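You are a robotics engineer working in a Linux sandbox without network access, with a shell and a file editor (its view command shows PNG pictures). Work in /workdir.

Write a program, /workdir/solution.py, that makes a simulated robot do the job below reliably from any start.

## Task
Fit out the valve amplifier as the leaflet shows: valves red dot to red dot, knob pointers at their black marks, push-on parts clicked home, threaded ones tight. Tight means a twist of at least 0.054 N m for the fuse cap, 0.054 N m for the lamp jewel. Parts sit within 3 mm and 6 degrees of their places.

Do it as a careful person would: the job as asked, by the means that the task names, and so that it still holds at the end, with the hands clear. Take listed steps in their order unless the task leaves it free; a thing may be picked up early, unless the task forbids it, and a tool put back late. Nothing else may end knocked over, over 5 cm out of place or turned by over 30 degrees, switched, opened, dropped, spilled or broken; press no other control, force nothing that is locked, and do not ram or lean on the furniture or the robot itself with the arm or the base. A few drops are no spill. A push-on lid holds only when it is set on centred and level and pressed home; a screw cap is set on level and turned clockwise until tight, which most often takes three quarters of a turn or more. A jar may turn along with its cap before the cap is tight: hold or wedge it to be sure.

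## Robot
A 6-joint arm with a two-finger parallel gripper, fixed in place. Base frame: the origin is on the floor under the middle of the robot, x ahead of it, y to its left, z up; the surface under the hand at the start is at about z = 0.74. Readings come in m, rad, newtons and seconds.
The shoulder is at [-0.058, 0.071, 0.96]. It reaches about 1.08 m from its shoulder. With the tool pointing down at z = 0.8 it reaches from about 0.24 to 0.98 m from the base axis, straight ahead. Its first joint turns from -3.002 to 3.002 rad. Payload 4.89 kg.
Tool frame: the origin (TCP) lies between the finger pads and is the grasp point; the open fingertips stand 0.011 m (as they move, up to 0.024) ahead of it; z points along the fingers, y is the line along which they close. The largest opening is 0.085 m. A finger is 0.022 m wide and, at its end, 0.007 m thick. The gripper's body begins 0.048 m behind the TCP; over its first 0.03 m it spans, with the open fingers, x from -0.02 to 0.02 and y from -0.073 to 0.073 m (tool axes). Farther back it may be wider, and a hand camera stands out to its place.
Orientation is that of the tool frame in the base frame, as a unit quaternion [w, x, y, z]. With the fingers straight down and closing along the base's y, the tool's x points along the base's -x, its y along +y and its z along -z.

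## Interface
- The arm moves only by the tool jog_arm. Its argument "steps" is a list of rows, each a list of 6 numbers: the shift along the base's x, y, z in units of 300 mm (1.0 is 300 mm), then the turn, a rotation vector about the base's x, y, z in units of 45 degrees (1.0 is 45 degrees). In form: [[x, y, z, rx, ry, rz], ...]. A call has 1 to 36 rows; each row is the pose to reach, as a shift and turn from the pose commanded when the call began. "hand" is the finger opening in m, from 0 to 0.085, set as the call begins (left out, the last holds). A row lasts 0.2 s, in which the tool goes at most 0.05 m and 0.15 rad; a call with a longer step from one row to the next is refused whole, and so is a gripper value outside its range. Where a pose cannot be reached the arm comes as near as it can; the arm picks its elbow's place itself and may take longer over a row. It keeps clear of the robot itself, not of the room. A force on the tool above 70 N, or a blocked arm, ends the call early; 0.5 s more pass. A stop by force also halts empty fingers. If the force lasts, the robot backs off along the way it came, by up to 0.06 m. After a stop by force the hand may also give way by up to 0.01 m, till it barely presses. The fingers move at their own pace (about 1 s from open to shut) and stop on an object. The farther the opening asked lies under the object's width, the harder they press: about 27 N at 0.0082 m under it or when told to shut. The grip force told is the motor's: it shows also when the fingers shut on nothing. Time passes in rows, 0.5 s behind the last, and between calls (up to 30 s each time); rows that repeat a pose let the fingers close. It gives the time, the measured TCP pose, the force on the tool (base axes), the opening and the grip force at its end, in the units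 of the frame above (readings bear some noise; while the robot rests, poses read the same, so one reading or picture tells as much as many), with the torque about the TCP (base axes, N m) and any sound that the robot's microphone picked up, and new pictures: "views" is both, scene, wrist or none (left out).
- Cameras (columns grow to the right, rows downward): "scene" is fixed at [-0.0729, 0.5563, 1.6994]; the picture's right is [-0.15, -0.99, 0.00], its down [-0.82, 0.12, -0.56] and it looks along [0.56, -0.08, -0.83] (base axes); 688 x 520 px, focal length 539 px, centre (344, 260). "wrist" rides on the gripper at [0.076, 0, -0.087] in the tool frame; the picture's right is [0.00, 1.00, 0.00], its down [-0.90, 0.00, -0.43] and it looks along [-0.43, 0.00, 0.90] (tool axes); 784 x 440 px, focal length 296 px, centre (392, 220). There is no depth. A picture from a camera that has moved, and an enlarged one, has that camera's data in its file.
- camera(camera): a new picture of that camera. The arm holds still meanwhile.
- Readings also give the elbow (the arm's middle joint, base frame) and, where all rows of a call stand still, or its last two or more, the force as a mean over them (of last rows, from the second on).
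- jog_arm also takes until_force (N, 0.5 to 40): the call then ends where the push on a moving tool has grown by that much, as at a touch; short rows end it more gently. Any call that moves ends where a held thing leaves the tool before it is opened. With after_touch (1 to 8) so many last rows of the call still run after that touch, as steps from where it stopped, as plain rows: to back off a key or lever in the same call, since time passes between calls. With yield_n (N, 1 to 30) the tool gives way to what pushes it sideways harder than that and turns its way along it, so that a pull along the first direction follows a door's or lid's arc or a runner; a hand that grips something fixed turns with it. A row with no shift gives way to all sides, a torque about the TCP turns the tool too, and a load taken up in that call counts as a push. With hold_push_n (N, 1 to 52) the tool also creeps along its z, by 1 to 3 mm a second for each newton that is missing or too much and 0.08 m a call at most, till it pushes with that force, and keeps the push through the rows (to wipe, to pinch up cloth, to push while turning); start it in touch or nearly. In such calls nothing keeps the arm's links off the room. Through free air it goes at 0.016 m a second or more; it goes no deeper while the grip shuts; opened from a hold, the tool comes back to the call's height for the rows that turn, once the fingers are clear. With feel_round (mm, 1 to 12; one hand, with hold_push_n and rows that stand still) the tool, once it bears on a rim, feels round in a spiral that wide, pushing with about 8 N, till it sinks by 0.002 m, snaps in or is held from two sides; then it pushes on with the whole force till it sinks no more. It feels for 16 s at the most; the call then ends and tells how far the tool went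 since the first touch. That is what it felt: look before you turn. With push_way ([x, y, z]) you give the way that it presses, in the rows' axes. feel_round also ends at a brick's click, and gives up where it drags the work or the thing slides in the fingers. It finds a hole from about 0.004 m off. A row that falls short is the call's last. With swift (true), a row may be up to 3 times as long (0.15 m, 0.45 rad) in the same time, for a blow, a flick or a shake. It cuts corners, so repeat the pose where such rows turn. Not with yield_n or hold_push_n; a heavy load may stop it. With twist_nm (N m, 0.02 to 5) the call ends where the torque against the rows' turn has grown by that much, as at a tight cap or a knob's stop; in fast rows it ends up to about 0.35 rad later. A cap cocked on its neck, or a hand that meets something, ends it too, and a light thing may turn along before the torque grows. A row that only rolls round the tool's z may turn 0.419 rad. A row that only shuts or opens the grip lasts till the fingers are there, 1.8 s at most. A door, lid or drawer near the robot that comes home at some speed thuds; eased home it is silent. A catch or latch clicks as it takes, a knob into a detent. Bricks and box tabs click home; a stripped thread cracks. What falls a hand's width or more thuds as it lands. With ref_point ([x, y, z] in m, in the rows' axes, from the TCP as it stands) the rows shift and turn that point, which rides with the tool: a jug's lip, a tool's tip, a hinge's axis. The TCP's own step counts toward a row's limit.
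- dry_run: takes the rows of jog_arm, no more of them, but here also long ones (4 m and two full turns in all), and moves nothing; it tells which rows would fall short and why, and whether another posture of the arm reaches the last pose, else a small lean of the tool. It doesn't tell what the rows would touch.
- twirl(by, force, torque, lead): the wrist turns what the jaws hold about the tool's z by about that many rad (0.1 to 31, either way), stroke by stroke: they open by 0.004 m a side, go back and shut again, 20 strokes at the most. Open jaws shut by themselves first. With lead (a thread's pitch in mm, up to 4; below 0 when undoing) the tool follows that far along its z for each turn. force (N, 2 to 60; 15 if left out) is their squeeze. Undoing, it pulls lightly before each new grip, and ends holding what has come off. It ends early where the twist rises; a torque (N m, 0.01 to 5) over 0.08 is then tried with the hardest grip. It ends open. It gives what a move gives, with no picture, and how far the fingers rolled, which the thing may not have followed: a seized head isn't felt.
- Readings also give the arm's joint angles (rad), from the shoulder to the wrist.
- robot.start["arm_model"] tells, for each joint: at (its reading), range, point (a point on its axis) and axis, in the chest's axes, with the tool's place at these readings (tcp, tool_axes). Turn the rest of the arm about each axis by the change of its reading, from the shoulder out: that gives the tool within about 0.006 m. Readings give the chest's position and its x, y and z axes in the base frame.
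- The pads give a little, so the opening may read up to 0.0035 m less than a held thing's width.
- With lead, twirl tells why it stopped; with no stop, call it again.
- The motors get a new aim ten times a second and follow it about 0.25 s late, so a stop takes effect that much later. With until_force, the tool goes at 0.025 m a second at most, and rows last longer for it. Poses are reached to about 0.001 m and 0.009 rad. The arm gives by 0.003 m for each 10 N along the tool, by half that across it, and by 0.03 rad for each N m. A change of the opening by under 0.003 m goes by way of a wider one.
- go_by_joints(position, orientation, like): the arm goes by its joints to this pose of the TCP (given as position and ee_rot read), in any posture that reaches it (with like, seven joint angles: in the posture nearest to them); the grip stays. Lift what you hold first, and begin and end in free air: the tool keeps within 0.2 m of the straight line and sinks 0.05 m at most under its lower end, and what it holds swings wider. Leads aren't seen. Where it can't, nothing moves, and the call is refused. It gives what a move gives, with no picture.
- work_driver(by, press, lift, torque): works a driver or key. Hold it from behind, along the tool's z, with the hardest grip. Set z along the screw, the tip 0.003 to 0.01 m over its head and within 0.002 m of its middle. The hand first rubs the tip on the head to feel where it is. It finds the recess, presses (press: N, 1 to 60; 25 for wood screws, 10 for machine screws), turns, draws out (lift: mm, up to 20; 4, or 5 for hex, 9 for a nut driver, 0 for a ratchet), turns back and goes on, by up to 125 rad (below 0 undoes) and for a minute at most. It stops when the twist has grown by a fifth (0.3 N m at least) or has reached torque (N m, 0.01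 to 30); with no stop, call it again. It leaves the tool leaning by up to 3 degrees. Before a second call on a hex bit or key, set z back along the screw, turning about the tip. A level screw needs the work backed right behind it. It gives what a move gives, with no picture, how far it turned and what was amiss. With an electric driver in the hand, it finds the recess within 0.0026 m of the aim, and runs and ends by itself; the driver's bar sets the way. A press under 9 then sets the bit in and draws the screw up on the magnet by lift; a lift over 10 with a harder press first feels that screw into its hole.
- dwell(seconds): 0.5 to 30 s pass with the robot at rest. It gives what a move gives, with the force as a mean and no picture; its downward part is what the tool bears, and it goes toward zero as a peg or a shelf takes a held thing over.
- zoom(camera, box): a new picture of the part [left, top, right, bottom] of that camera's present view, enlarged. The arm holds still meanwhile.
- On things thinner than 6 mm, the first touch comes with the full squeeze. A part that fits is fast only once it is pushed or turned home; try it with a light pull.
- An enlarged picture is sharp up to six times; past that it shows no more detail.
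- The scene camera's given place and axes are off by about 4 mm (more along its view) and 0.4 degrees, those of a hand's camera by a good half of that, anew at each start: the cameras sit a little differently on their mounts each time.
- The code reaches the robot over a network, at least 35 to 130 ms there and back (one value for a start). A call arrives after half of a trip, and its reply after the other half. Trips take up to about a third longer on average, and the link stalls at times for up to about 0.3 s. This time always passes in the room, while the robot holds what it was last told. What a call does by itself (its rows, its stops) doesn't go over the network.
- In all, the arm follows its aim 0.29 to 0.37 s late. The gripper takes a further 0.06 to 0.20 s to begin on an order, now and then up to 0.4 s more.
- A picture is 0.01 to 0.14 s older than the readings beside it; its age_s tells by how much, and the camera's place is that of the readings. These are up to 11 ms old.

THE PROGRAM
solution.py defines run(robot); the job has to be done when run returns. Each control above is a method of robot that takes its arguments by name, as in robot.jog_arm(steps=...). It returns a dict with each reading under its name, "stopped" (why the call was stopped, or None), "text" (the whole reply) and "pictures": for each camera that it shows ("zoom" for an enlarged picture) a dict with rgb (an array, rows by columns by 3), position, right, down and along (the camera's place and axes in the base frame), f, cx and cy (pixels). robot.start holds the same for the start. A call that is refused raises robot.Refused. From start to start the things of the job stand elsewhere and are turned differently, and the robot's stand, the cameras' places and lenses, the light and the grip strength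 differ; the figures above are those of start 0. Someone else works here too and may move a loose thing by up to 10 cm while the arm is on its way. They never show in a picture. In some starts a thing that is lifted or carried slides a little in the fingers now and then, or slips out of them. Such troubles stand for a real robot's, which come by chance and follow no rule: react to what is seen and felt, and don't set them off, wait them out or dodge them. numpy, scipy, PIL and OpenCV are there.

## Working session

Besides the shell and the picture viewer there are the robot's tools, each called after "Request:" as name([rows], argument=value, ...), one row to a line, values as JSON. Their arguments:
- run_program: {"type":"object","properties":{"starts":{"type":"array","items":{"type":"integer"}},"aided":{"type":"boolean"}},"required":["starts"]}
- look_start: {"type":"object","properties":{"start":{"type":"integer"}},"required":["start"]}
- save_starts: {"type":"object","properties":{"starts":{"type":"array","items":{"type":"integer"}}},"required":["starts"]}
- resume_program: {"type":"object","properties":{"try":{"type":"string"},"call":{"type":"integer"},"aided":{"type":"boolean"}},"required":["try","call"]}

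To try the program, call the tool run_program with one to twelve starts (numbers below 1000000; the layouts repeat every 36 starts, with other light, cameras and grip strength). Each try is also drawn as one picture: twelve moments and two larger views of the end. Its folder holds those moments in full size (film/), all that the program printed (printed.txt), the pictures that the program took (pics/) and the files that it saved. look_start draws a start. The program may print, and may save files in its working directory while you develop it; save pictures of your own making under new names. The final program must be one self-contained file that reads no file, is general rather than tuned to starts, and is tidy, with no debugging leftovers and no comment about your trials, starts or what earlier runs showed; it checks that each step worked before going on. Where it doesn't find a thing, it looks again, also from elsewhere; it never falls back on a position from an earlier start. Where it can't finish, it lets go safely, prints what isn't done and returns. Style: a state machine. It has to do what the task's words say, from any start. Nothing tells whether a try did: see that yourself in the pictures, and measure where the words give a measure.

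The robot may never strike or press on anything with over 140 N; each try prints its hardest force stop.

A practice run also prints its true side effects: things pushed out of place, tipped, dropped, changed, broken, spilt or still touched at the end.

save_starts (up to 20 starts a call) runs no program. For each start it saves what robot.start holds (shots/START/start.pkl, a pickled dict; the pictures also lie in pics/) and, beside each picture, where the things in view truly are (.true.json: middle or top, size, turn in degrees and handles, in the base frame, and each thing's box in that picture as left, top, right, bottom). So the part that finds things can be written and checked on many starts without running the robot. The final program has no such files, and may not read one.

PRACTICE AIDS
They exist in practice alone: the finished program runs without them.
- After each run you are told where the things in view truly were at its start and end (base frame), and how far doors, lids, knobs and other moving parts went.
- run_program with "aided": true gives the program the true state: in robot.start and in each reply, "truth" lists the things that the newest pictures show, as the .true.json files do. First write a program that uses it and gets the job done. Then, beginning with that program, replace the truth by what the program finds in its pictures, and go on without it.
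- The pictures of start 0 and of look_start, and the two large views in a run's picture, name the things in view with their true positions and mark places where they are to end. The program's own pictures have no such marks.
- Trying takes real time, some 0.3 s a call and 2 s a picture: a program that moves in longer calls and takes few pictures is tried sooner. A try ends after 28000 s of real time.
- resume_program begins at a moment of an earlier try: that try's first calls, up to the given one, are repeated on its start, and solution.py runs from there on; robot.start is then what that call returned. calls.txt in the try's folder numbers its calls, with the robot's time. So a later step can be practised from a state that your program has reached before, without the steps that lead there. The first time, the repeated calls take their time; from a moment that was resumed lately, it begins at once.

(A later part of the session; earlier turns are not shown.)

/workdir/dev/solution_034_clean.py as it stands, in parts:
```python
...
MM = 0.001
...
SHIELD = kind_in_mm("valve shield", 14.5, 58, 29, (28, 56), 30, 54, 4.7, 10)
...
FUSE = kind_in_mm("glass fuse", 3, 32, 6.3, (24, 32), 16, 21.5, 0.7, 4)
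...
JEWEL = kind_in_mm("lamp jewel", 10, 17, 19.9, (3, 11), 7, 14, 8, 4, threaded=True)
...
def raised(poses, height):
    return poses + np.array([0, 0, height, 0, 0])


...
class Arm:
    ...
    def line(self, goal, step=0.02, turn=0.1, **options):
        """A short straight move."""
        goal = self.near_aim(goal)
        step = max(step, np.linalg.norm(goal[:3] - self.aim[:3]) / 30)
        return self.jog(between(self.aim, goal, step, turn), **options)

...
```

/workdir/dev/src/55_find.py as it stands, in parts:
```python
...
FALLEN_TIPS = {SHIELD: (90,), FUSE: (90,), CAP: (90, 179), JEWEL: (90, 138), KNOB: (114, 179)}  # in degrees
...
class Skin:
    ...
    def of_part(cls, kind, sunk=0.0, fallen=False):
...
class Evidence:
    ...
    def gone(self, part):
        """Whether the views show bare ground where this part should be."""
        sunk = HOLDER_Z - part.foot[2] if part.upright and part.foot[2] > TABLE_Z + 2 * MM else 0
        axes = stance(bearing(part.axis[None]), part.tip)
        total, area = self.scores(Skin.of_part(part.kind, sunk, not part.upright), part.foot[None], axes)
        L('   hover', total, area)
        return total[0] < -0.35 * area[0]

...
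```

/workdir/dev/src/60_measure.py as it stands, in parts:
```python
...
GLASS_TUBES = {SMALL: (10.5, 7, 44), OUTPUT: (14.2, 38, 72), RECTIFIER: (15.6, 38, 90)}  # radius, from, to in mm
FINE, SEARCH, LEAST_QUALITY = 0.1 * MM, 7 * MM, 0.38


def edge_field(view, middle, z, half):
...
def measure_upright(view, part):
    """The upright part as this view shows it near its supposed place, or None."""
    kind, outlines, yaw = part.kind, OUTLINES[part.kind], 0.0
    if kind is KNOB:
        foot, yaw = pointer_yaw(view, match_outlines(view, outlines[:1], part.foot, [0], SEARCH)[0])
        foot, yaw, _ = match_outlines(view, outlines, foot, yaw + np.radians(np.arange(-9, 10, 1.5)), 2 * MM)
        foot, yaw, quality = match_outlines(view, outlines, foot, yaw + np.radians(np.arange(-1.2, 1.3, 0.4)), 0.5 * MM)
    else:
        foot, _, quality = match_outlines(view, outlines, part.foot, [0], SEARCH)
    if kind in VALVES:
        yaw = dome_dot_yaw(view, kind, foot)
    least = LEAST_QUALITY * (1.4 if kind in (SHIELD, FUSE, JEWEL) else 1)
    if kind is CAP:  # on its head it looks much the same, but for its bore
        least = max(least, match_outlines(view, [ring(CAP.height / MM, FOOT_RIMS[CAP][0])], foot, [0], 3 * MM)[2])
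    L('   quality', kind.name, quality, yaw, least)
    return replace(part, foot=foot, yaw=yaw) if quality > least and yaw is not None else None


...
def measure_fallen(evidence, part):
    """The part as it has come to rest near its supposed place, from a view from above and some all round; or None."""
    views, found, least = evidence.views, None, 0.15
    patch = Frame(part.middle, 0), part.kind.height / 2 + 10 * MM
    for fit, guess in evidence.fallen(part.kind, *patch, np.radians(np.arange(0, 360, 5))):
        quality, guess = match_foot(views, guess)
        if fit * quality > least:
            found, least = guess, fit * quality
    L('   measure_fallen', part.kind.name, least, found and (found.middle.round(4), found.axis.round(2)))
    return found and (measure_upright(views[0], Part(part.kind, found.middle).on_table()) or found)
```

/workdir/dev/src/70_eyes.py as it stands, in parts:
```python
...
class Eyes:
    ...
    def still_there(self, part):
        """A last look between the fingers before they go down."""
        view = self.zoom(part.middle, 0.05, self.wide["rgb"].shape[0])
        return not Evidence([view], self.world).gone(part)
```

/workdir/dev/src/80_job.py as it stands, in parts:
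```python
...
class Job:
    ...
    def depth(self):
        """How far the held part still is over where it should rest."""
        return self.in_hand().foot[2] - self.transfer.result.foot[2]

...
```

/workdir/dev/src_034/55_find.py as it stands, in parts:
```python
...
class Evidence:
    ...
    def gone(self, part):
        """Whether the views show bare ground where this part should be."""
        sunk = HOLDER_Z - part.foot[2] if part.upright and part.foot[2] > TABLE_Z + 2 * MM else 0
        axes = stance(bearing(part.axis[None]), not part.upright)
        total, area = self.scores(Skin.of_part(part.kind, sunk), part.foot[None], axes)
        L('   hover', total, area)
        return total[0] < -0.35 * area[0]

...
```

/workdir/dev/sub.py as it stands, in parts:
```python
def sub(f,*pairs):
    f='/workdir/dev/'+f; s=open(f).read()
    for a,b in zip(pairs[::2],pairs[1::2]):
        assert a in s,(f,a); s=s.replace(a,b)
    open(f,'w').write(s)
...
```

```bash
cd /workdir/dev; cat src/8*.py; cat rec.py expC.py; cat build.sh clean.py
```

```text
# ---------------------------------------------------------------------------------------------------------------------
# The job.

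class Job:
    """A state machine: each state is a method that does one step, checks it and returns the next state."""
    TROUBLES_PER_STEP, TROUBLES_IN_ALL, TRANSFERS_PER_STEP = 4, 10, 9
    YAW_TOLERANCE, PLACE_TOLERANCE = np.radians(3.2), 2.6 * MM
    TIGHT = 0.09  # N m

    def __init__(self, robot):
        self.robot, self.world = robot, World(Kinematics(robot.start))
        self.planner = Planner(self.world)
        self.arm = Arm(robot, self.world.kinematics)
        self.eyes = Eyes(robot, self.arm, self.planner)
        self.todo = list(STEPS)
        self.troubles = self.all_troubles = self.transfers = 0
        self.calibrated = self.surveyed = False
        self.part = self.transfer = None
        self.held = None  # the part between the fingers, in the tool frame
        self.at_seat = False  # whether the present part has been brought to its seat
        self.screwed = 0  # how far it has been turned there

    def run(self):
        state = self.find_bench
        while state:
            try:
                L('STATE', state.__name__, self.part and self.part.kind.name, 't', self.robot.t, 'call', self.robot.n); self.robot.tag = state.__name__
                state = state()
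            except (Trouble, self.robot.Refused) as trouble:
                print(f"Trouble: {trouble}")
                L('TROUBLE', trouble)
                self.troubles, self.all_troubles, self.surveyed = self.troubles + 1, self.all_troubles + 1, False
                state = None if state == self.give_up else self.give_up if self.spent() else self.recover
        for kind, _ in self.todo:
            print(f"Not done: {kind.name}")

    def spent(self):
        return self.troubles > self.TROUBLES_PER_STEP or self.all_troubles > self.TROUBLES_IN_ALL

    def fitted(self):
        """The part of the present step as it should end."""
        kind, place = self.todo[0]
        return Part(kind, self.world.chassis.world(place, DECK_Z + kind.seat), UP, self.world.chassis.yaw, True)

    def in_hand(self):
        """The held part where it is now."""
        arm, held = self.arm, self.held
        return replace(held, foot=arm.position + arm.axes @ held.foot, axis=arm.axes @ held.axis)

    def update(self, part):
        """Puts this in the place of what was known of the present part."""
        self.world.parts = [other for other in self.world.parts if other is not self.part] + [part]
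        self.part = part

    def find_bench(self):
        self.eyes.overview(self.troubles)
        self.eyes.calibrate()
        self.calibrated = True
        return self.choose

    def choose(self):
        if not self.todo:
            return self.finish
        kind, place = self.todo[0]
        self.at_seat = False
        self.eyes.check_chassis(place)
        if not self.surveyed:
            self.eyes.survey([kind for kind, _ in self.todo])
            self.surveyed = True
        loose = sorted((part for part in self.world.parts if part.kind is kind and not part.fitted),
                       key=lambda part: (not part.upright, np.linalg.norm(part.foot - self.fitted().foot)))
        self.part = loose[self.troubles // 2 % len(loose)] if loose else None
        return self.measure if loose else self.search

    def measure(self):
        found = self.eyes.measure(self.part)
        if not found:
            return self.search
        self.update(found)
        return self.plan

    def search(self):
        """Looks for a part that is not where it should be.  For a valve a new survey does that."""
        kind, self.at_seat = self.todo[0][0], False
        found = kind in FALLEN_TIPS and self.eyes.search(kind, self.part)
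        if not found:
            raise Trouble(f"the {kind.name} was not found")
        self.update(found)
        self.surveyed = True
        return self.plan

    def plan(self):
        self.transfers += 1
        if self.transfers > self.TRANSFERS_PER_STEP:
            return self.give_up
        self.transfer = self.planner.next_transfer(self.part, self.fitted())
        if not self.transfer:
            raise Trouble(f"there is no room to grip the {self.part.kind.name}")
        if self.at_seat and self.part.kind.threaded:
            self.transfer.pick = self.transfer.place
        t = self.transfer; L('plan', t.result.fitted, t.result.upright, 'slack', self.planner.slack, t.pick, t.place)
        return self.pick

    def pick(self):
        arm, part, pose, width = self.arm, self.part, self.transfer.pick, self.transfer.width
        self.eyes.go(raised(pose, rise_for(part)), width + self.planner.slack)
        if not self.eyes.still_there(part):
            raise Trouble(f"the {part.kind.name} is no longer in its place")
        if not arm.line(raised(pose, 3 * MM), step=4 * MM, until_force=5):
            raise Trouble(f"the fingers met something on their way down to the {part.kind.name}")
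        arm.line(shifted(arm.aim, pose[:3] - arm.position), step=1 * MM)
        if np.linalg.norm(pose[:3] - arm.position) > 0.9 * MM:
            arm.line(shifted(arm.aim, 0.8 * (pose[:3] - arm.position)), step=1 * MM)
        arm.set_hand(0)
        L('gripped', (arm.position - pose[:3]) * 1000, arm.width, arm.force)
        if abs(arm.width - width) > 2.5 * MM:
            raise Trouble(f"the {part.kind.name} is not between the fingers")
        self.held = replace(part, foot=(part.foot - arm.position) @ arm.axes, axis=part.axis @ arm.axes)
        self.held.foot[1] = (part.foot - pose[:3]) @ tool_axes(pose)[:, 1]  # the fingers have centred it
        if self.at_seat and part.kind.threaded:
            return self.tighten
        if not self.lift(rise_for(part)):
            raise Trouble(f"the {part.kind.name} did not come up")
        return self.carry

    def holding(self):
        return self.held is not None and abs(self.arm.width - self.transfer.width) < 3.5 * MM

    def lift(self, height):
        """Draws the held part up, gently if a thread may have caught it.  Tells whether it came along."""
        pull = 8 if self.part.kind.threaded else 25
        return self.arm.line(raised(self.arm.aim, height), step=4 * MM, hold=2, until_force=pull) and self.holding()

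    def carry(self):
        arm, transfer = self.arm, self.transfer
        self.at_seat, self.screwed = False, 0
        goal = raised(transfer.place, rise_for(transfer.result))
        route = self.planner.route(arm.aim, goal, transfer.width, (self.part,), self.held.spheres())
        if not route or not arm.follow(route) or not self.holding():
            raise Trouble(f"the {self.part.kind.name} could not be carried")
        return self.enter if transfer.result.fitted else self.set_down

    def steer(self, target, tolerance):
        """Brings the held part's foot to target, unless it meets something first."""
        for attempt in range(3):
            error = target - self.in_hand().foot
            L('  steer', error * 1000)
            if np.hypot(*error[:2]) < tolerance * (1 + 0.3 * attempt) and abs(error[2]) < 1 * MM:
                return
            step = np.clip(np.linalg.norm(error) / 6, 0.3 * MM, 4 * MM)
            if not self.arm.line(shifted(self.arm.aim, error * (1 if attempt < 2 else 0.7)), step=step, hold=2,
                                 until_force=4):
                return

    def depth(self):
        """How far the held part still is over where it should rest."""
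        return self.in_hand().foot[2] - self.transfer.result.foot[2]

    def lower(self, force):
        """Lowers the held part slowly until it bears with this force.  Tells whether it does."""
        for _ in range(2):
            way = min(self.depth() + 12 * MM, 36 * MM)
            if way > 1 * MM and not self.arm.line(raised(self.arm.aim, -way), step=0.8 * MM, until_force=force):
                return True
        return False

    def let_go(self):
        self.update(self.transfer.result)
        self.arm.set_hand(self.transfer.width + self.planner.slack)
        self.held = None
        self.arm.line(raised(self.arm.aim, rise_for(self.part)), step=10 * MM)

    def set_down(self):
        self.arm.line(raised(self.transfer.place, 8 * MM), step=4 * MM, hold=2, until_force=4)
        if not self.lower(1.5):
            raise Trouble(f"the {self.part.kind.name} did not come to rest on the table")
        L('set down', self.depth() * 1000)
        self.let_go()
        return self.measure if self.surveyed else self.choose

    def enter(self):
        """Lowers the part to its seat and presses it home, feeling for the way in wherever it bears on a rim."""
        arm, kind, seat = self.arm, self.part.kind, self.transfer.result.foot
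        arm.sounds, self.at_seat = "", True
        for _ in range(3):
            if not self.holding():
                raise Trouble(f"the {kind.name} has left the fingers")
            self.steer(seat + (kind.rim - kind.seat + 3.5 * MM) * UP, (0.35 if kind is KNOB else 0.5) * MM)
            for doubt in (1.5 * MM, 8 * MM, 8 * MM):
                if not self.lower(2.5):
                    raise Trouble(f"the {kind.name} met nothing at its seat")
                L('  lowered', (self.in_hand().foot - seat) * 1000, arm.sounds)
                if "snap" in arm.sounds or kind is FUSE and self.depth() < 8 * MM:
                    self.lower(kind.push)
                    return self.release
                inside = arm.feel_round(kind.push)
                L('  felt', inside, (self.in_hand().foot - seat) * 1000, arm.force, arm.sounds)
                if "snap" in arm.sounds:
                    return self.release
                if kind.threaded and self.depth() < doubt:
                    return self.tighten
                if not inside and self.depth() > 8 * MM:
                    break
            self.lift(kind.rim - kind.seat + 10 * MM - self.depth())
        raise Trouble(f"the {kind.name} does not go into its place")

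    def tighten(self):
        """Turns the part clockwise stroke by stroke, within the room that the hand has, until it resists."""
        arm, fitted, opening = self.arm, self.transfer.result, self.transfer.width + STROKE_SLACK
        place, centre = self.transfer.place, fitted.foot + arm.aim[:3] - arm.position
        arm.line(raised(arm.aim, -0.8 * MM))
        skip = self.part, *self.world.under(fitted)
        ahead, behind = self.planner.turning_window(raised(arm.aim, -1.5 * PITCH), centre, opening, skip)
        stroke, enough = min(ahead + behind, 2.8), self.screwed + 8.5 * np.pi
        L('window', ahead, behind)

        def turn(angle, rate=0.14, **options):
            return arm.jog(turned(arm.aim, centre, np.linspace(0, angle, int(abs(angle) / rate) + 2)[1:]), **options)

        while self.screwed < enough and stroke > 0.2:
            yaw = arm.aim[3]
            resists = ahead > 0.1 and not turn(-ahead, twist_nm=0.08)
            done = wrap(yaw - arm.aim[3])
            L('  stroke', self.screwed + done, (arm.position - fitted.foot) * 1000, arm.force, arm.torque, resists)
            arm.set_hand(opening)
            turn(stroke - ahead + done, hold=1)
            error = turned(place, fitted.foot, [arm.aim[3] - place[3]])[0, :3] - arm.position
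            if np.hypot(*error[:2]) > 2.5 * MM:  # the hand has been turning about a point beside the thread
                L('  recentre', error * 1000, arm.force)
                arm.line(shifted(arm.aim, error * (1, 1, 0)), step=1 * MM)
                centre = fitted.foot + arm.aim[:3] - arm.position
            self.screwed, ahead = self.screwed + max(done, 0), stroke
            sink = min(self.screwed / (2 * np.pi), 2.5) * PITCH - error[2]
            if sink > 0.8 * MM:
                arm.line(raised(arm.aim, -sink), step=1 * MM)
            arm.set_hand(0)
            if not self.holding():
                raise Trouble(f"the {fitted.kind.name} has left the fingers")
            if resists:
                twists, step = [], min(0.09, stroke / 5)
                for _ in range(5):
                    turn(-step, 0.05, hold=2)
                    twists.append(arm.torque[2] - np.cross(fitted.foot - arm.position, arm.force)[2])
                L('  twists', np.array(twists))
                self.screwed, ahead = self.screwed + 5 * step, ahead - 5 * step
                if np.mean(sorted(twists)[2:]) > self.TIGHT:
                    if self.screwed < 1.5 * np.pi:
                        raise Trouble(f"the {fitted.kind.name} jams on its thread")
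                    return self.release
        raise Trouble(f"the {fitted.kind.name} does not get tight")

    def release(self):
        self.let_go()
        return self.verify if self.part.kind.keyed else self.next_step

    def verify(self):
        """Looks whether the part sits and points as it should.  If not, it is pulled out and fitted again."""
        fitted, found = self.part, self.eyes.measure(self.part)
        if not found:
            fitted.fitted = False
            raise Trouble(f"the {fitted.kind.name} does not show in its place")
        L('verify', fitted.kind.name, (found.foot - fitted.foot) * 1000, np.degrees(wrap(found.yaw - fitted.yaw)))
        if (abs(wrap(found.yaw - fitted.yaw)) < self.YAW_TOLERANCE
                and np.linalg.norm(found.foot - fitted.foot) < self.PLACE_TOLERANCE):
            return self.next_step
        self.update(replace(found, fitted=False))
        self.eyes.check_chassis(self.todo[0][1])
        return self.plan

    def next_step(self):
        self.todo.pop(0)
        self.troubles = self.transfers = 0
        return self.choose

    def still_holding(self):
        if self.held:
            self.arm.set_hand(0)
        return self.holding()

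    def withdraw(self):
        """Opens the fingers a little and draws them up."""
        self.held = None
        if self.arm.opening == 0:
            self.arm.set_hand(self.transfer.width + self.planner.slack)
        self.arm.line(raised(self.arm.aim, 0.05), step=5 * MM, until_force=8)

    def recover(self):
        """Frees the hand, so that the step can begin anew with a fresh look."""
        arm = self.arm
        if not self.calibrated:
            return self.find_bench
        was_held = self.held is not None
        if self.still_holding() and self.lift(0.04):
            part = self.in_hand()
            if part.upright or part.kind in VALVES:
                part.axis = UP if part.upright else unit(part.axis * (1, 1, 0))
            transfer = self.planner.set_aside(self.part, Transfer(arm.aim, arm.aim, self.transfer.width, part))
            if not transfer:
                return self.give_up
            self.transfer = transfer
            return self.carry
        self.withdraw()
        if was_held and self.at_seat:
            self.update(replace(self.fitted(), fitted=False))
            return self.measure
        return self.search if was_held and self.part.kind in FALLEN_TIPS else self.choose

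    def give_up(self):
        """Rests a held part on whatever is under it, and takes the hand away."""
        if self.still_holding():
            for _ in range(12):
                if not self.arm.line(raised(self.arm.aim, -30 * MM), step=2 * MM, until_force=3):
                    break
        self.withdraw()
        return None

    def finish(self):
        self.eyes.look(self.world.chassis.origin, 0.35, 0.2)
        return None


def run(robot):
    Job(robot).run()


# ================================================= DEV ONLY =========================================================
import pickle, time, traceback
LOG = open('log.txt', 'w')
def L(*a):
    print(*[np.round(x, 4).tolist() if isinstance(x, (np.ndarray, np.floating, float)) else x for x in a], file=LOG, flush=True)
KINDS = {k.name: k for k in (SMALL, SHIELD, OUTPUT, RECTIFIER, FUSE, CAP, JEWEL, KNOB)}
def extra(r):
    skip = ('time', 'position', 'ee_rot', 'force', 'ft_torque', 'grip_width', 'gripper_force', 'joint angles', 'elbow', 'chest', 'joints allow', 'mean force', 'stops so far', 'truth')
    return ' | '.join(l.split('; the commanded pose now')[0] for l in r['text'].split('\n') if l and not l.startswith(skip))
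BUDGET, T0 = 2100, time.time()
class OutOfTime(Exception): pass
class Rec:
    """Counts calls, keeps the truth and what each picture was for."""
    def __init__(s, robot):
        s.r, s.n, s.start, s.Refused = robot, 0, robot.start, robot.Refused
        s.pics, s.tag, s.truth, s.last, s.t = [], '', robot.start.get('truth', []), robot.start, 0
    def __getattr__(s, name):
        def call(**kw):
            if s.t > BUDGET or s.n > 1800 or time.time() - T0 > 1.1 * BUDGET + 500: raise OutOfTime()
            r = getattr(s.r, name)(**kw); s.n += 1
            if 'position' in r: s.last = r; s.t = r['time']
            if r.get('pictures'):
                s.truth = r.get('truth', [])
                for k, p in r['pictures'].items():
                    s.pics.append(dict(n=s.n, cam=k, tag=s.tag, truth=s.truth, meta={a: b for a, b in p.items() if a != 'rgb'},
                                       tool={a: s.last[a] for a in ('position', 'ee_rot', 'grip_width')}))
            if name != 'dry_run' and not r.get('pictures') and (r.get('stopped') or extra(r)): L('   call', s.n, 't', s.t, s.tag, extra(r))
            return r
        return call
    def save(s, **more):
        pickle.dump(dict(pics=s.pics, **more), open('rec.pkl', 'wb'))
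def part_of(t):
    k = KINDS[t['name']]; c = np.array(t['centre']); y = np.radians(t['yaw'])
    if t['tilt'] > 20: return Part(k, c - heading(y - np.pi / 2) * k.height / 2, heading(y - np.pi / 2))
    foot = np.r_[c[:2], t['foot_top_z'][0]]
    if k is KNOB: foot = foot - 0.0024 * heading(y + np.pi / 2)
    return Part(k, foot, yaw=y)
def seen_things(rec, first=0):
    th = {}
    for p in rec.pics[first:]:
        for t in p['truth']: th[(t['name'], tuple(t['centre']))] = t
    return list(th.values())
def part_of(t):
    k = KINDS[t['name']]; c = np.array(t['centre']); y = np.radians(t['yaw'])
    if t['tilt'] > 20: return Part(k, c - heading(y - np.pi / 2) * k.height / 2, heading(y - np.pi / 2))
    foot = np.r_[c[:2], t['foot_top_z'][0]]
    if k is KNOB: foot = foot - 0.0024 * heading(y + np.pi / 2)
    return Part(k, foot, yaw=y)
_survey = Eyes.survey
def survey(s, kinds):
    s.robot.tag = 'survey'; return _survey(s, kinds)
Eyes.survey = survey
_overview = Eyes.overview
def overview(s, a):
    s.robot.tag = 'overview'; _overview(s, a); s.robot.tag = 'calib'
Eyes.overview = overview
def run(robot):
    rec = Rec(robot); job = Job(rec); world = job.world
    try: job.run()
    except Exception:
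        L(traceback.format_exc()); print(traceback.format_exc()[-300:])
    rec.save(lens=job.eyes.lens, chassis=world.chassis and (world.chassis.origin, world.chassis.yaw), table=world.table and (world.table.origin, world.table.yaw, world.table_half), base=world.kinematics.shoulder)
#!/bin/bash
# build.sh [extra files...] : concatenates dev/src/*.py (+ extras) into solution.py
cd /workdir; cat dev/src/[0-8]*.py "$@" > solution.py; python3 -m py_compile solution.py && wc -l solution.py
import glob,re
src=''.join(open(f).read() for f in sorted(glob.glob('/workdir/dev/src/[0-8]*.py')))
out=[l for l in src.split('\n') if not re.match(r"\s*(t = self.transfer; )?L\(",l)]
s='\n'.join(out)
assert not re.search(r'\bL\(',s) and 'robot.tag' not in s
open('/workdir/solution.py','w').write(s)
for i,l in enumerate(out):
    if len(l)>120: print('long',i+1,l)
compile(s,'s','exec'); print(len(out),'lines')
# names used only once
import collections
c=collections.Counter(re.findall(r'[A-Za-z_][A-Za-z_0-9]*',re.sub(r'(?s)""".*?"""|#[^\n]*|"[^"\n]*"','',s)))
import ast
t=ast.parse(s); defs=set()
for n in ast.walk(t):
    if isinstance(n,(ast.FunctionDef,ast.ClassDef)): defs.add(n.name)
    if isinstance(n,ast.Name) and isinstance(n.ctx,ast.Store): defs.add(n.id)
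    if isinstance(n,ast.Attribute) and isinstance(n.ctx,ast.Store): defs.add(n.attr)
    if isinstance(n,ast.alias): defs.add(n.asname or n.name)
print('once:',[d for d in defs if c[d]==1])
for f in ast.walk(t):
    if isinstance(f,ast.FunctionDef):
        st={n.id for n in ast.walk(f) if isinstance(n,ast.Name) and isinstance(n.ctx,ast.Store)}|{a.arg for a in f.args.args}
        ld={n.id for n in ast.walk(f) if isinstance(n,ast.Name) and isinstance(n.ctx,ast.Load)}
        u=st-ld-{'_','self','cls'}
        if u: print('unused in',f.name,u)
```

```bash
cd /workdir; ls; ls -d tries/* 2>/dev/null | tail -15; cat dev/sub.py
```

```text
__pycache__
dev
pics
runs
shots
solution.py
start0
view
def sub(f,*pairs):
    f='/workdir/dev/'+f; s=open(f).read()
    for a,b in zip(pairs[::2],pairs[1::2]):
        assert a in s,(f,a); s=s.replace(a,b)
    open(f,'w').write(s)
def cut(f,a,b,new):
    f='/workdir/dev/'+f; s=open(f).read(); i=s.index(a); j=s.index(b,i) if b else len(s)
    open(f,'w').write(s[:i]+new+s[j:])
```

```bash
cd /workdir; ls runs | tail -30; ls runs/036* | head -30; grep -h "fell short\|falls short" -r runs/036*/log.txt runs/036*/*/log.txt 2>/dev/null | head -10
```

```text
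034_start757
034_start759
034_start763
034_start765
034_start767
034_start769
034_start776
034_start778
034_start788
034_start790
034_start791
034_start812
035_start10
035_start2
035_start236
035_start24
035_start26
035_start295
035_start4
035_start776
036_start1
036_start10
036_start13
036_start2
036_start25
036_start26
036_start295
036_start3
036_start46
036_start776
runs/036_start1:
calls.txt
film
film.png
log.txt
pics
printed.txt
rec.pkl
solution.py

runs/036_start10:
calls.txt
film
film.png
log.txt
pics
printed.txt
rec.pkl
solution.py

runs/036_start13:
calls.txt
film
film.png
log.txt
pics
printed.txt
rec.pkl
solution.py
```

```bash
cd /workdir; grep -h "^   call" runs/036_*/log.txt | sed -E 's/^   call [0-9]+ t [0-9.]+ //; s/-?[0-9]+(\.[0-9]+)?/N/g' | sort | uniq -c | sort -rn | cut -c1-330 | head -30; grep -n "robot's body" runs/036_start1/log.txt | cut -c1-500 | head
```

```text
     51 rect stopped in row N: the force on the tool changed by as much as was asked
     25 set_down stopped in row N: the force on the tool changed by as much as was asked
     17 carry stopped in row N: the force on the tool changed by as much as was asked
      6 enter stopped in row N: the force on the tool changed by as much as was asked
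      4 recover out of reach, approached as far as the arm can: row N (row N: joint N at its end (N is at the shoulder); short by N m and N rad)
      3 search out of reach, approached as far as the arm can: row N (row N: joint N at its end (N is at the shoulder); short by N m and N rad)
      3 pick stopped in row N: the force on the tool changed by as much as was asked
      2 set_down out of reach, approached as far as the arm can: row N (row N: the arm would meet the robot's body; short by N m and N rad)
      2 enter the tool went since the first touch: [N, N, N]
      1 work stopped in row N: the force on the tool passed its limit at N N (the readings are from after the stop); the commanded pose is now the measured one
      1 work heard: thud
      1 pick stopped in row N: the held thing left the tool; the commanded pose is now the measured one
      1 give_up stopped in row N: the force on the tool changed by as much as was asked
      1 give_up heard: thud, thud
      1 carry stopped in row N: the force on the tool passed its limit at N N (the readings are from after the stop); the commanded pose is now the measured one
138:   call 458 t 877.6 set_down out of reach, approached as far as the arm can: row 9 (row 9: the arm would meet the robot's body; short by 0.005 m and 0.0 rad)
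139:   call 459 t 879.0 set_down out of reach, approached as far as the arm can: row 3 (row 3: the arm would meet the robot's body; short by 0.003 m and 0.0 rad)
```

```bash
cd /workdir; for k in "valve shield" "glass fuse" "lamp jewel" "fuse cap" "pointer knob"; do echo "$k"; grep -h "quality $k" runs/02[6-9]_*/log.txt runs/03[0-3]_*/log.txt 2>/dev/null | awk '{print $4}' | sort -n | awk '{a[NR]=$1} END {print NR, a[1],a[2],a[3],a[4],a[5],a[6], "med", a[int(NR/2)]}'; done
```

```text
valve shield
85 0.9958000183105469 1.0042999982833862 1.0056999921798706 1.00600004196167 1.0168999433517456 1.017799973487854 med 1.080899953842163
glass fuse
28 1.1115000247955322 1.1247999668121338 1.135599970817566 1.142699956893921 1.1582000255584717 1.159000039100647 med 1.1953999996185303
lamp jewel
30 0.7269999980926514 0.7275999784469604 0.7283999919891357 0.7296000123023987 0.7443000078201294 0.7462000250816345 med 0.7885000109672546
fuse cap
29 0.4677000045776367 0.46880000829696655 0.47589999437332153 0.53329998254776 0.5453000068664551 0.5519999861717224 med 0.6208000183105469
pointer knob
169 0.8097000122070312 0.8154000043869019 0.8270999789237976 0.8302000164985657 0.833899974822998 0.8385999798774719 med 0.9836999773979187
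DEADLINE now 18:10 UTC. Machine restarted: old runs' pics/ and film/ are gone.
src now has Kind.balance (lying grips near COM) + set_down accepts any contact (untested on robot).
run 033 (dev/expH.py, aided; deliberate drops from 60-110mm while moving): knob 4/14 on its side (tilt 114), shield 4/15 lying, fuse 5/5 lying, cap 4/5 lying (88), jewel 2/5 tilt 138; parts travel 3-14 cm.
run 034 = clean build dev/solution_034_clean.py on 776 812 763 769 791 767 759 757 788 765 778 790
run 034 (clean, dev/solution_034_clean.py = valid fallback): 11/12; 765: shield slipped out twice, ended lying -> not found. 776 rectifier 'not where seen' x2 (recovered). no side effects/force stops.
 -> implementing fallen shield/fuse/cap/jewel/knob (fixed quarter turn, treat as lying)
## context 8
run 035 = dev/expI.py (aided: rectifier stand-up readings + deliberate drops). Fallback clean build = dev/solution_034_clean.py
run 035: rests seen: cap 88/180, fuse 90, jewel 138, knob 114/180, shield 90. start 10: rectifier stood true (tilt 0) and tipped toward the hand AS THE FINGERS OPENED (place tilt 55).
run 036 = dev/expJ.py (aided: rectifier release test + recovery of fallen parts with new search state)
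```

```bash
cd /workdir/dev
python3 - <<'E'
from sub import *
sub('src/80_job.py',
"""            if way > 1 * MM and not self.arm.line(raised(self.arm.aim, -way), step=0.8 * MM, until_force=force):
                return True
""",
"""            if way > 1 * MM and not self.arm.line(raised(self.arm.aim, -way), step=0.8 * MM, until_force=force):
                return bool(self.arm.stopped) or self.depth() < 2 * MM
""")
sub('src/70_eyes.py',
'''        """A last look between the fingers before they go down."""
''',
'''        """A last look between the fingers before they go down.  A small part that has fallen is left to their touch."""
        if part.kind in FALLEN_TIPS and not part.upright:
            return True
''')
sub('src/55_find.py',"Skin.of_part(part.kind, sunk, not part.upright)","Skin.of_part(part.kind, sunk)")
sub('src/60_measure.py',
"FINE, SEARCH, LEAST_QUALITY = 0.1 * MM, 7 * MM, 0.38\n",
"FINE, SEARCH, LEAST_QUALITY = 0.1 * MM, 7 * MM, 0.38\nSTRICTER = {SHIELD: 0.7, FUSE: 0.75, JEWEL: 0.53}  # least quality for parts that also match fairly well when they lie\n",
"least = LEAST_QUALITY * (1.4 if kind in (SHIELD, FUSE, JEWEL) else 1)","least = STRICTER.get(kind, LEAST_QUALITY)",
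"evidence.views, None, 0.15","evidence.views, None, 0.18")
E
python3 clean.py; cp solution_034_clean.py ../solution.py; grep -h "out of reach" ../runs/0{26,27,29,31,32,33}_*/log.txt 2>/dev/null| awk '{print $5}' | sort | uniq -c
```

```text
long 1166         """(skin, feet, yaws, tip) for each way in which a part of this kind may be laid out at these spots of the table."""
1889 lines
once: []
      1 give_up
```

```bash
cd /workdir/dev; cat expJ.py; cat t_fall4.py; grep -n "fuse" ../runs/036_*/log.txt | grep -v "fuse cap" | cut -c1-220 | head -50
```

```text
def run(robot):
    rec = Rec(robot); job = Job(rec); world, arm, eyes, planner = job.world, job.arm, job.eyes, job.planner
    if 'truth' not in robot.start: return job.run()
    rng = np.random.default_rng(int(abs(robot.start['position'][0]) * 1e4 + robot.start['pictures']['wrist']['rgb'].sum()))
    def truth(kind, near):
        ts = [t for t in rec.truth if t['name'] == kind.name]
        return min(ts, key=lambda t: np.linalg.norm((np.array(t['centre']) - near)[:2])) if ts else None
    def machine(state, done):
        job.troubles = job.transfers = 0
        while state and not done(state):
            try:
                L('STATE', state.__name__, job.part and job.part.kind.name, 't', rec.t, 'call', rec.n); rec.tag = state.__name__
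                if state == job.plan:
                    t = truth(job.part.kind, job.part.middle); L('  seen', job.part.middle, np.degrees(job.part.tip), t); print(t and t['tilt'], end=' ')
                state = state()
            except (Trouble, robot.Refused) as e:
                L('TROUBLE', e); print('T', end=' '); job.troubles += 1; job.surveyed = False
                state = job.recover if job.troubles < 3 else job.give_up()
        return state
    try:
        job.find_bench(); rec.tag = 'survey0'
        eyes.survey([k for k, _ in STEPS]); job.surveyed = True
        def focus(kind): job.todo = sorted(STEPS, key=lambda s: s[0] is not kind)
        for part in [p for p in world.parts if p.kind is RECTIFIER and not p.upright]:
            job.part = part; focus(RECTIFIER); k = 0; print('rect', end=' ')
            while k < 12 and rec.t < 520:
                if not machine(job.measure, lambda s: s == job.set_down and job.transfer.result.upright): break
                while True:
                    arm.line(raised(job.transfer.place, 8 * MM), step=4 * MM, hold=2, until_force=4); job.lower(1.5); w = arm.width
                    if k % 2: arm.set_hand(w - 0.5 * MM); L('  eased', w, arm.width, rec.last['gripper_force'])
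                    arm.set_hand(job.transfer.width + planner.slack); rec.tag = 'rect'; rec.camera(camera='wrist')
                    t = truth(RECTIFIER, arm.position); L('RELEASE', k % 2, job.transfer.place[4], t and (t['tilt'], t['yaw'], t['centre']), job.in_hand().middle); k += 1
                    if not t or t['tilt'] > 3 or k >= 12: break
                    arm.set_hand(0); arm.line(raised(arm.aim, 30 * MM))
                job.let_go(); rec.camera(camera='wrist'); t = truth(RECTIFIER, arm.position)
                if t: job.update(part_of(t))
        for kind in rng.permutation([KNOB, SHIELD, FUSE, CAP, JEWEL]):
            if rec.t > 1250: break
            try:
                part = min((p for p in world.parts if p.kind is kind), key=lambda p: abs(np.linalg.norm(p.foot[:2]) - 0.65)); focus(kind)
                rec.tag = 'work'; job.part = part; job.at_seat = False; job.measure(); part = job.part; print('|', kind.name[-6:], end=' ')
                planner.slack, planner.margin = ROOMS[0]
                ts = [t for t in upright_transfers(part) if abs(t.pick[4]) > 0.8 and (kind is not KNOB or t.width > 0.02)]
                ts = [replace(t, place=np.r_[t.place[:2], TABLE_Z + 0.035, t.place[3], -t.place[4]]) for t in ts]
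                job.transfer = planner.staging(part, ts)
                lay = job.transfer is not None
                job.transfer = job.transfer or planner.staging(part, upright_transfers(part))
                if not job.transfer: L('no staging', kind.name); continue
                job.pick(); job.carry()
                if lay: arm.line(job.transfer.place); arm.set_hand(job.transfer.width + 0.012)
                else: arm.line(shifted(arm.aim, 0.05 * heading(rng.uniform(0, 6.28)) + 0.02 * UP), step=0.03, hand=job.transfer.width + 0.012)
                arm.line(raised(arm.aim, 0.07))
                end = machine(job.recover, lambda s: s == job.next_step if kind is FUSE else s == job.plan and job.part.upright)
                print('ok' if end else 'FAIL', end=' ')
            except (Trouble, robot.Refused) as e:
                L('TROUBLE', e); print('setup trouble', end=' '); job.withdraw(); eyes.survey([k for k, _ in STEPS])
    except Exception:
        L(traceback.format_exc()); print(traceback.format_exc()[-300:])
    rec.save(lens=job.eyes.lens, chassis=world.chassis and (world.chassis.origin, world.chassis.yaw), table=world.table and (world.table.origin, world.table.yaw, world.table_half), base=world.kinematics.shoulder)
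from t_fall2 import *
import lib
out=[];ims=[]
for r,w,V,t in cases():
    kind=KINDS[t['name']]; c=np.array(t['centre'])
    if kind is FUSE: continue
    t0=time.time(); ev=Evidence(V,w)
    for h in w.holders: ev.strike_holder(h)
    G=[(s,*match_foot(V,p)) for s,p in ev.fallen(kind,Frame(c+[.004,.003,0],0),0.02,np.radians(np.arange(0,360,5)))]
    if not G: out.append(f"{t['name']} {t['tilt']} NONE"); continue
    s,q,p=max(G,key=lambda g:g[0]*g[1])
    R=[g for g in G if abs(g[2].tip-p.tip)>.1 or p.tip<3 and abs(wrap(bearing(g[2].axis)-bearing(p.axis)))>.7]
    s2,q2,p2=max(R,key=lambda g:g[0]*g[1],default=(0,0,p))
    out.append(f"{t['name']} {t['tilt']} {r.path[-4:]} tip {np.degrees(p.tip):.0f} err {np.round((p.middle-c)*1000,1)} s {s:.2f} q {q:.2f} rival {s2*q2/s/q:.2f} q {q2:.2f} tip {np.degrees(p2.tip):.0f} dy {np.degrees(wrap(bearing(p2.axis)-bearing(p.axis))):.0f}")
    row=[]
    for v in (V[0],max(V,key=lambda v:unit(p.foot-v.position)@p.axis)):
        im=v.rgb*1.3; A=stance(bearing(p.axis),p.tip); a=np.linspace(0,6.28,30)
        draw(v,im,p.foot+FOOT_RIMS[kind][1]*MM*np.c_[np.cos(a),np.sin(a),0*a]@A.T); draw(v,im,np.array([p.foot,p.foot+p.axis*kind.height]),(0,200,255))
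        cc=v.pixels(c); h=int(v.camera()[2]*(0.04 if kind is SHIELD else 0.022)/np.linalg.norm(v.position-c))
        row.append(cv2.resize(cv2.getRectSubPix(im,(2*h,2*h),tuple(map(float,cc))),(150,150),interpolation=cv2.INTER_AREA))
    ims.append((out[-1],np.hstack(row)))
print('\n'.join(sorted(out))); ims.sort(key=lambda x:x[0]); sheet([i[1] for i in ims],5)
../runs/036_start1/log.txt:16:   found glass fuse [0.868, -0.3195, 0.744] 0 65.2737 42.8283
../runs/036_start1/log.txt:100:   found glass fuse [0.8677, -0.3194, 0.744] 0 120.3831 85.9842
../runs/036_start1/log.txt:115:   found glass fuse [0.8677, -0.3194, 0.744] 0 175.5234 129.6918
../runs/036_start1/log.txt:166:   found glass fuse [0.8674, -0.3193, 0.744] 0 93.1844 85.8118
../runs/036_start10/log.txt:16:   found glass fuse [0.7258, -0.1425, 0.744] 0 169.5584 126.1602
../runs/036_start10/log.txt:74:   found glass fuse [0.7255, -0.1429, 0.744] 0 167.0366 122.3076
../runs/036_start10/log.txt:104:   quality glass fuse 1.176800012588501 0.0 0.532
../runs/036_start10/log.txt:107:STATE recover glass fuse t 498.1 call 265
../runs/036_start10/log.txt:108:STATE search glass fuse t 503.4 call 268
../runs/036_start10/log.txt:109:   found glass fuse [0.7799, 0.1051, 0.74] 0 27.6942 44.5956
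../runs/036_start10/log.txt:111:   quality glass fuse 0.5468999743461609 0.0 0.532
../runs/036_start10/log.txt:112:STATE plan glass fuse t 608.7 call 320
../runs/036_start10/log.txt:113:  seen [0.7756, 0.1078, 0.756] 0.0 {'name': 'glass fuse', 'centre': [0.784, 0.116, 0.743], 'size': [0.006, 0.006, 0.032], 'yaw': -50.0, 'tilt': 90, 'foot_top_z': [0.739, 0.748]}
../runs/036_start10/log.txt:115:STATE pick glass fuse t 608.7 call 320
../runs/036_start10/log.txt:118:TROUBLE the glass fuse is not between the fingers
../runs/036_start10/log.txt:119:STATE recover glass fuse t 623.3 call 326
../runs/036_start10/log.txt:120:STATE choose glass fuse t 627.3 call 328
../runs/036_start10/log.txt:135:   found glass fuse [1.1655, -0.2031, 0.74] 0 13.8695 12.8362
../runs/036_start10/log.txt:150:   found glass fuse [1.168, -0.2046, 0.74] 0 21.1291 9.7347
../runs/036_start10/log.txt:152:STATE measure glass fuse t 828.6 call 432
../runs/036_start10/log.txt:153:   quality glass fuse 0.3937999904155731 0.0 0.532
../runs/036_start10/log.txt:154:   quality glass fuse 0.3986000120639801 0.0 0.532
../runs/036_start10/log.txt:155:   quality glass fuse 0.38999998569488525 0.0 0.532
../runs/036_start10/log.txt:156:STATE search glass fuse t 848.0 call 438
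../runs/036_start10/log.txt:157:   found glass fuse [1.1624, -0.201, 0.74] 0 14.6743 16.0295
../runs/036_start10/log.txt:159:   quality glass fuse 0.20340000092983246 0.0 0.532
../runs/036_start10/log.txt:160:   quality glass fuse 0.21870000660419464 0.0 0.532
../runs/036_start10/log.txt:161:   quality glass fuse 0.20020000636577606 0.0 0.532
../runs/036_start10/log.txt:162:   measure_fallen glass fuse 0.753 (array([0.7848, 0.1167, 0.743 ]), array([-0.77, -0.64,  0.  ]))
../runs/036_start10/log.txt:163:   quality glass fuse 0.31029999256134033 0.0 0.532
../runs/036_start10/log.txt:164:STATE plan glass fuse t 1000.7 call 510
../runs/036_start10/log.txt:165:  seen [0.7848, 0.1167, 0.743] 90.0 {'name': 'glass fuse', 'centre': [0.784, 0.116, 0.743], 'size': [0.006, 0.006, 0.032], 'yaw': -50.0, 'tilt': 90, 'foot_top_z': [0.739, 0.748]}
../runs/036_start10/log.txt:167:STATE pick glass fuse t 1000.7 call 510
../runs/036_start10/log.txt:170:STATE carry glass fuse t 1015.9 call 517
../runs/036_start10/log.txt:171:STATE set_down glass fuse t 1021.8 call 518
../runs/036_start10/log.txt:174:STATE measure glass fuse t 1031.5 call 522
../runs/036_start10/log.txt:175:   quality glass fuse 1.11080002784729 0.0 0.532
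../runs/036_start10/log.txt:176:STATE plan glass fuse t 1034.1 call 524
../runs/036_start10/log.txt:177:  seen [0.5248, -0.1397, 0.756] 0.0 {'name': 'glass fuse', 'centre': [0.524, -0.14, 0.756], 'size': [0.006, 0.006, 0.032], 'yaw': 6.0, 'tilt': 0, 'foot_top_z': [0.74, 0.772]}
../runs/036_start10/log.txt:179:STATE pick glass fuse t 1034.1 call 524
../runs/036_start10/log.txt:182:STATE carry glass fuse t 1046.2 call 530
../runs/036_start10/log.txt:183:STATE enter glass fuse t 1051.1 call 531
../runs/036_start10/log.txt:194:STATE release glass fuse t 1080.4 call 537
../runs/036_start13/log.txt:16:   found glass fuse [-0.1466, 0.6981, 0.744] 0 147.1803 103.9762
../runs/036_start13/log.txt:147:   quality glass fuse 1.0995999574661255 0.0 0.532
../runs/036_start13/log.txt:150:STATE recover glass fuse t 1033.9 call 502
../runs/036_start13/log.txt:151:STATE search glass fuse t 1039.5 call 505
../runs/036_start13/log.txt:153:   measure_fallen glass fuse 0.7099 (array([0.0235, 0.6447, 0.743 ]), array([0.64, 0.77, 0.  ]))
../runs/036_start13/log.txt:154:   quality glass fuse 0.34360000491142273 0.0 0.532
../runs/036_start13/log.txt:155:STATE plan glass fuse t 1151.3 call 567
```

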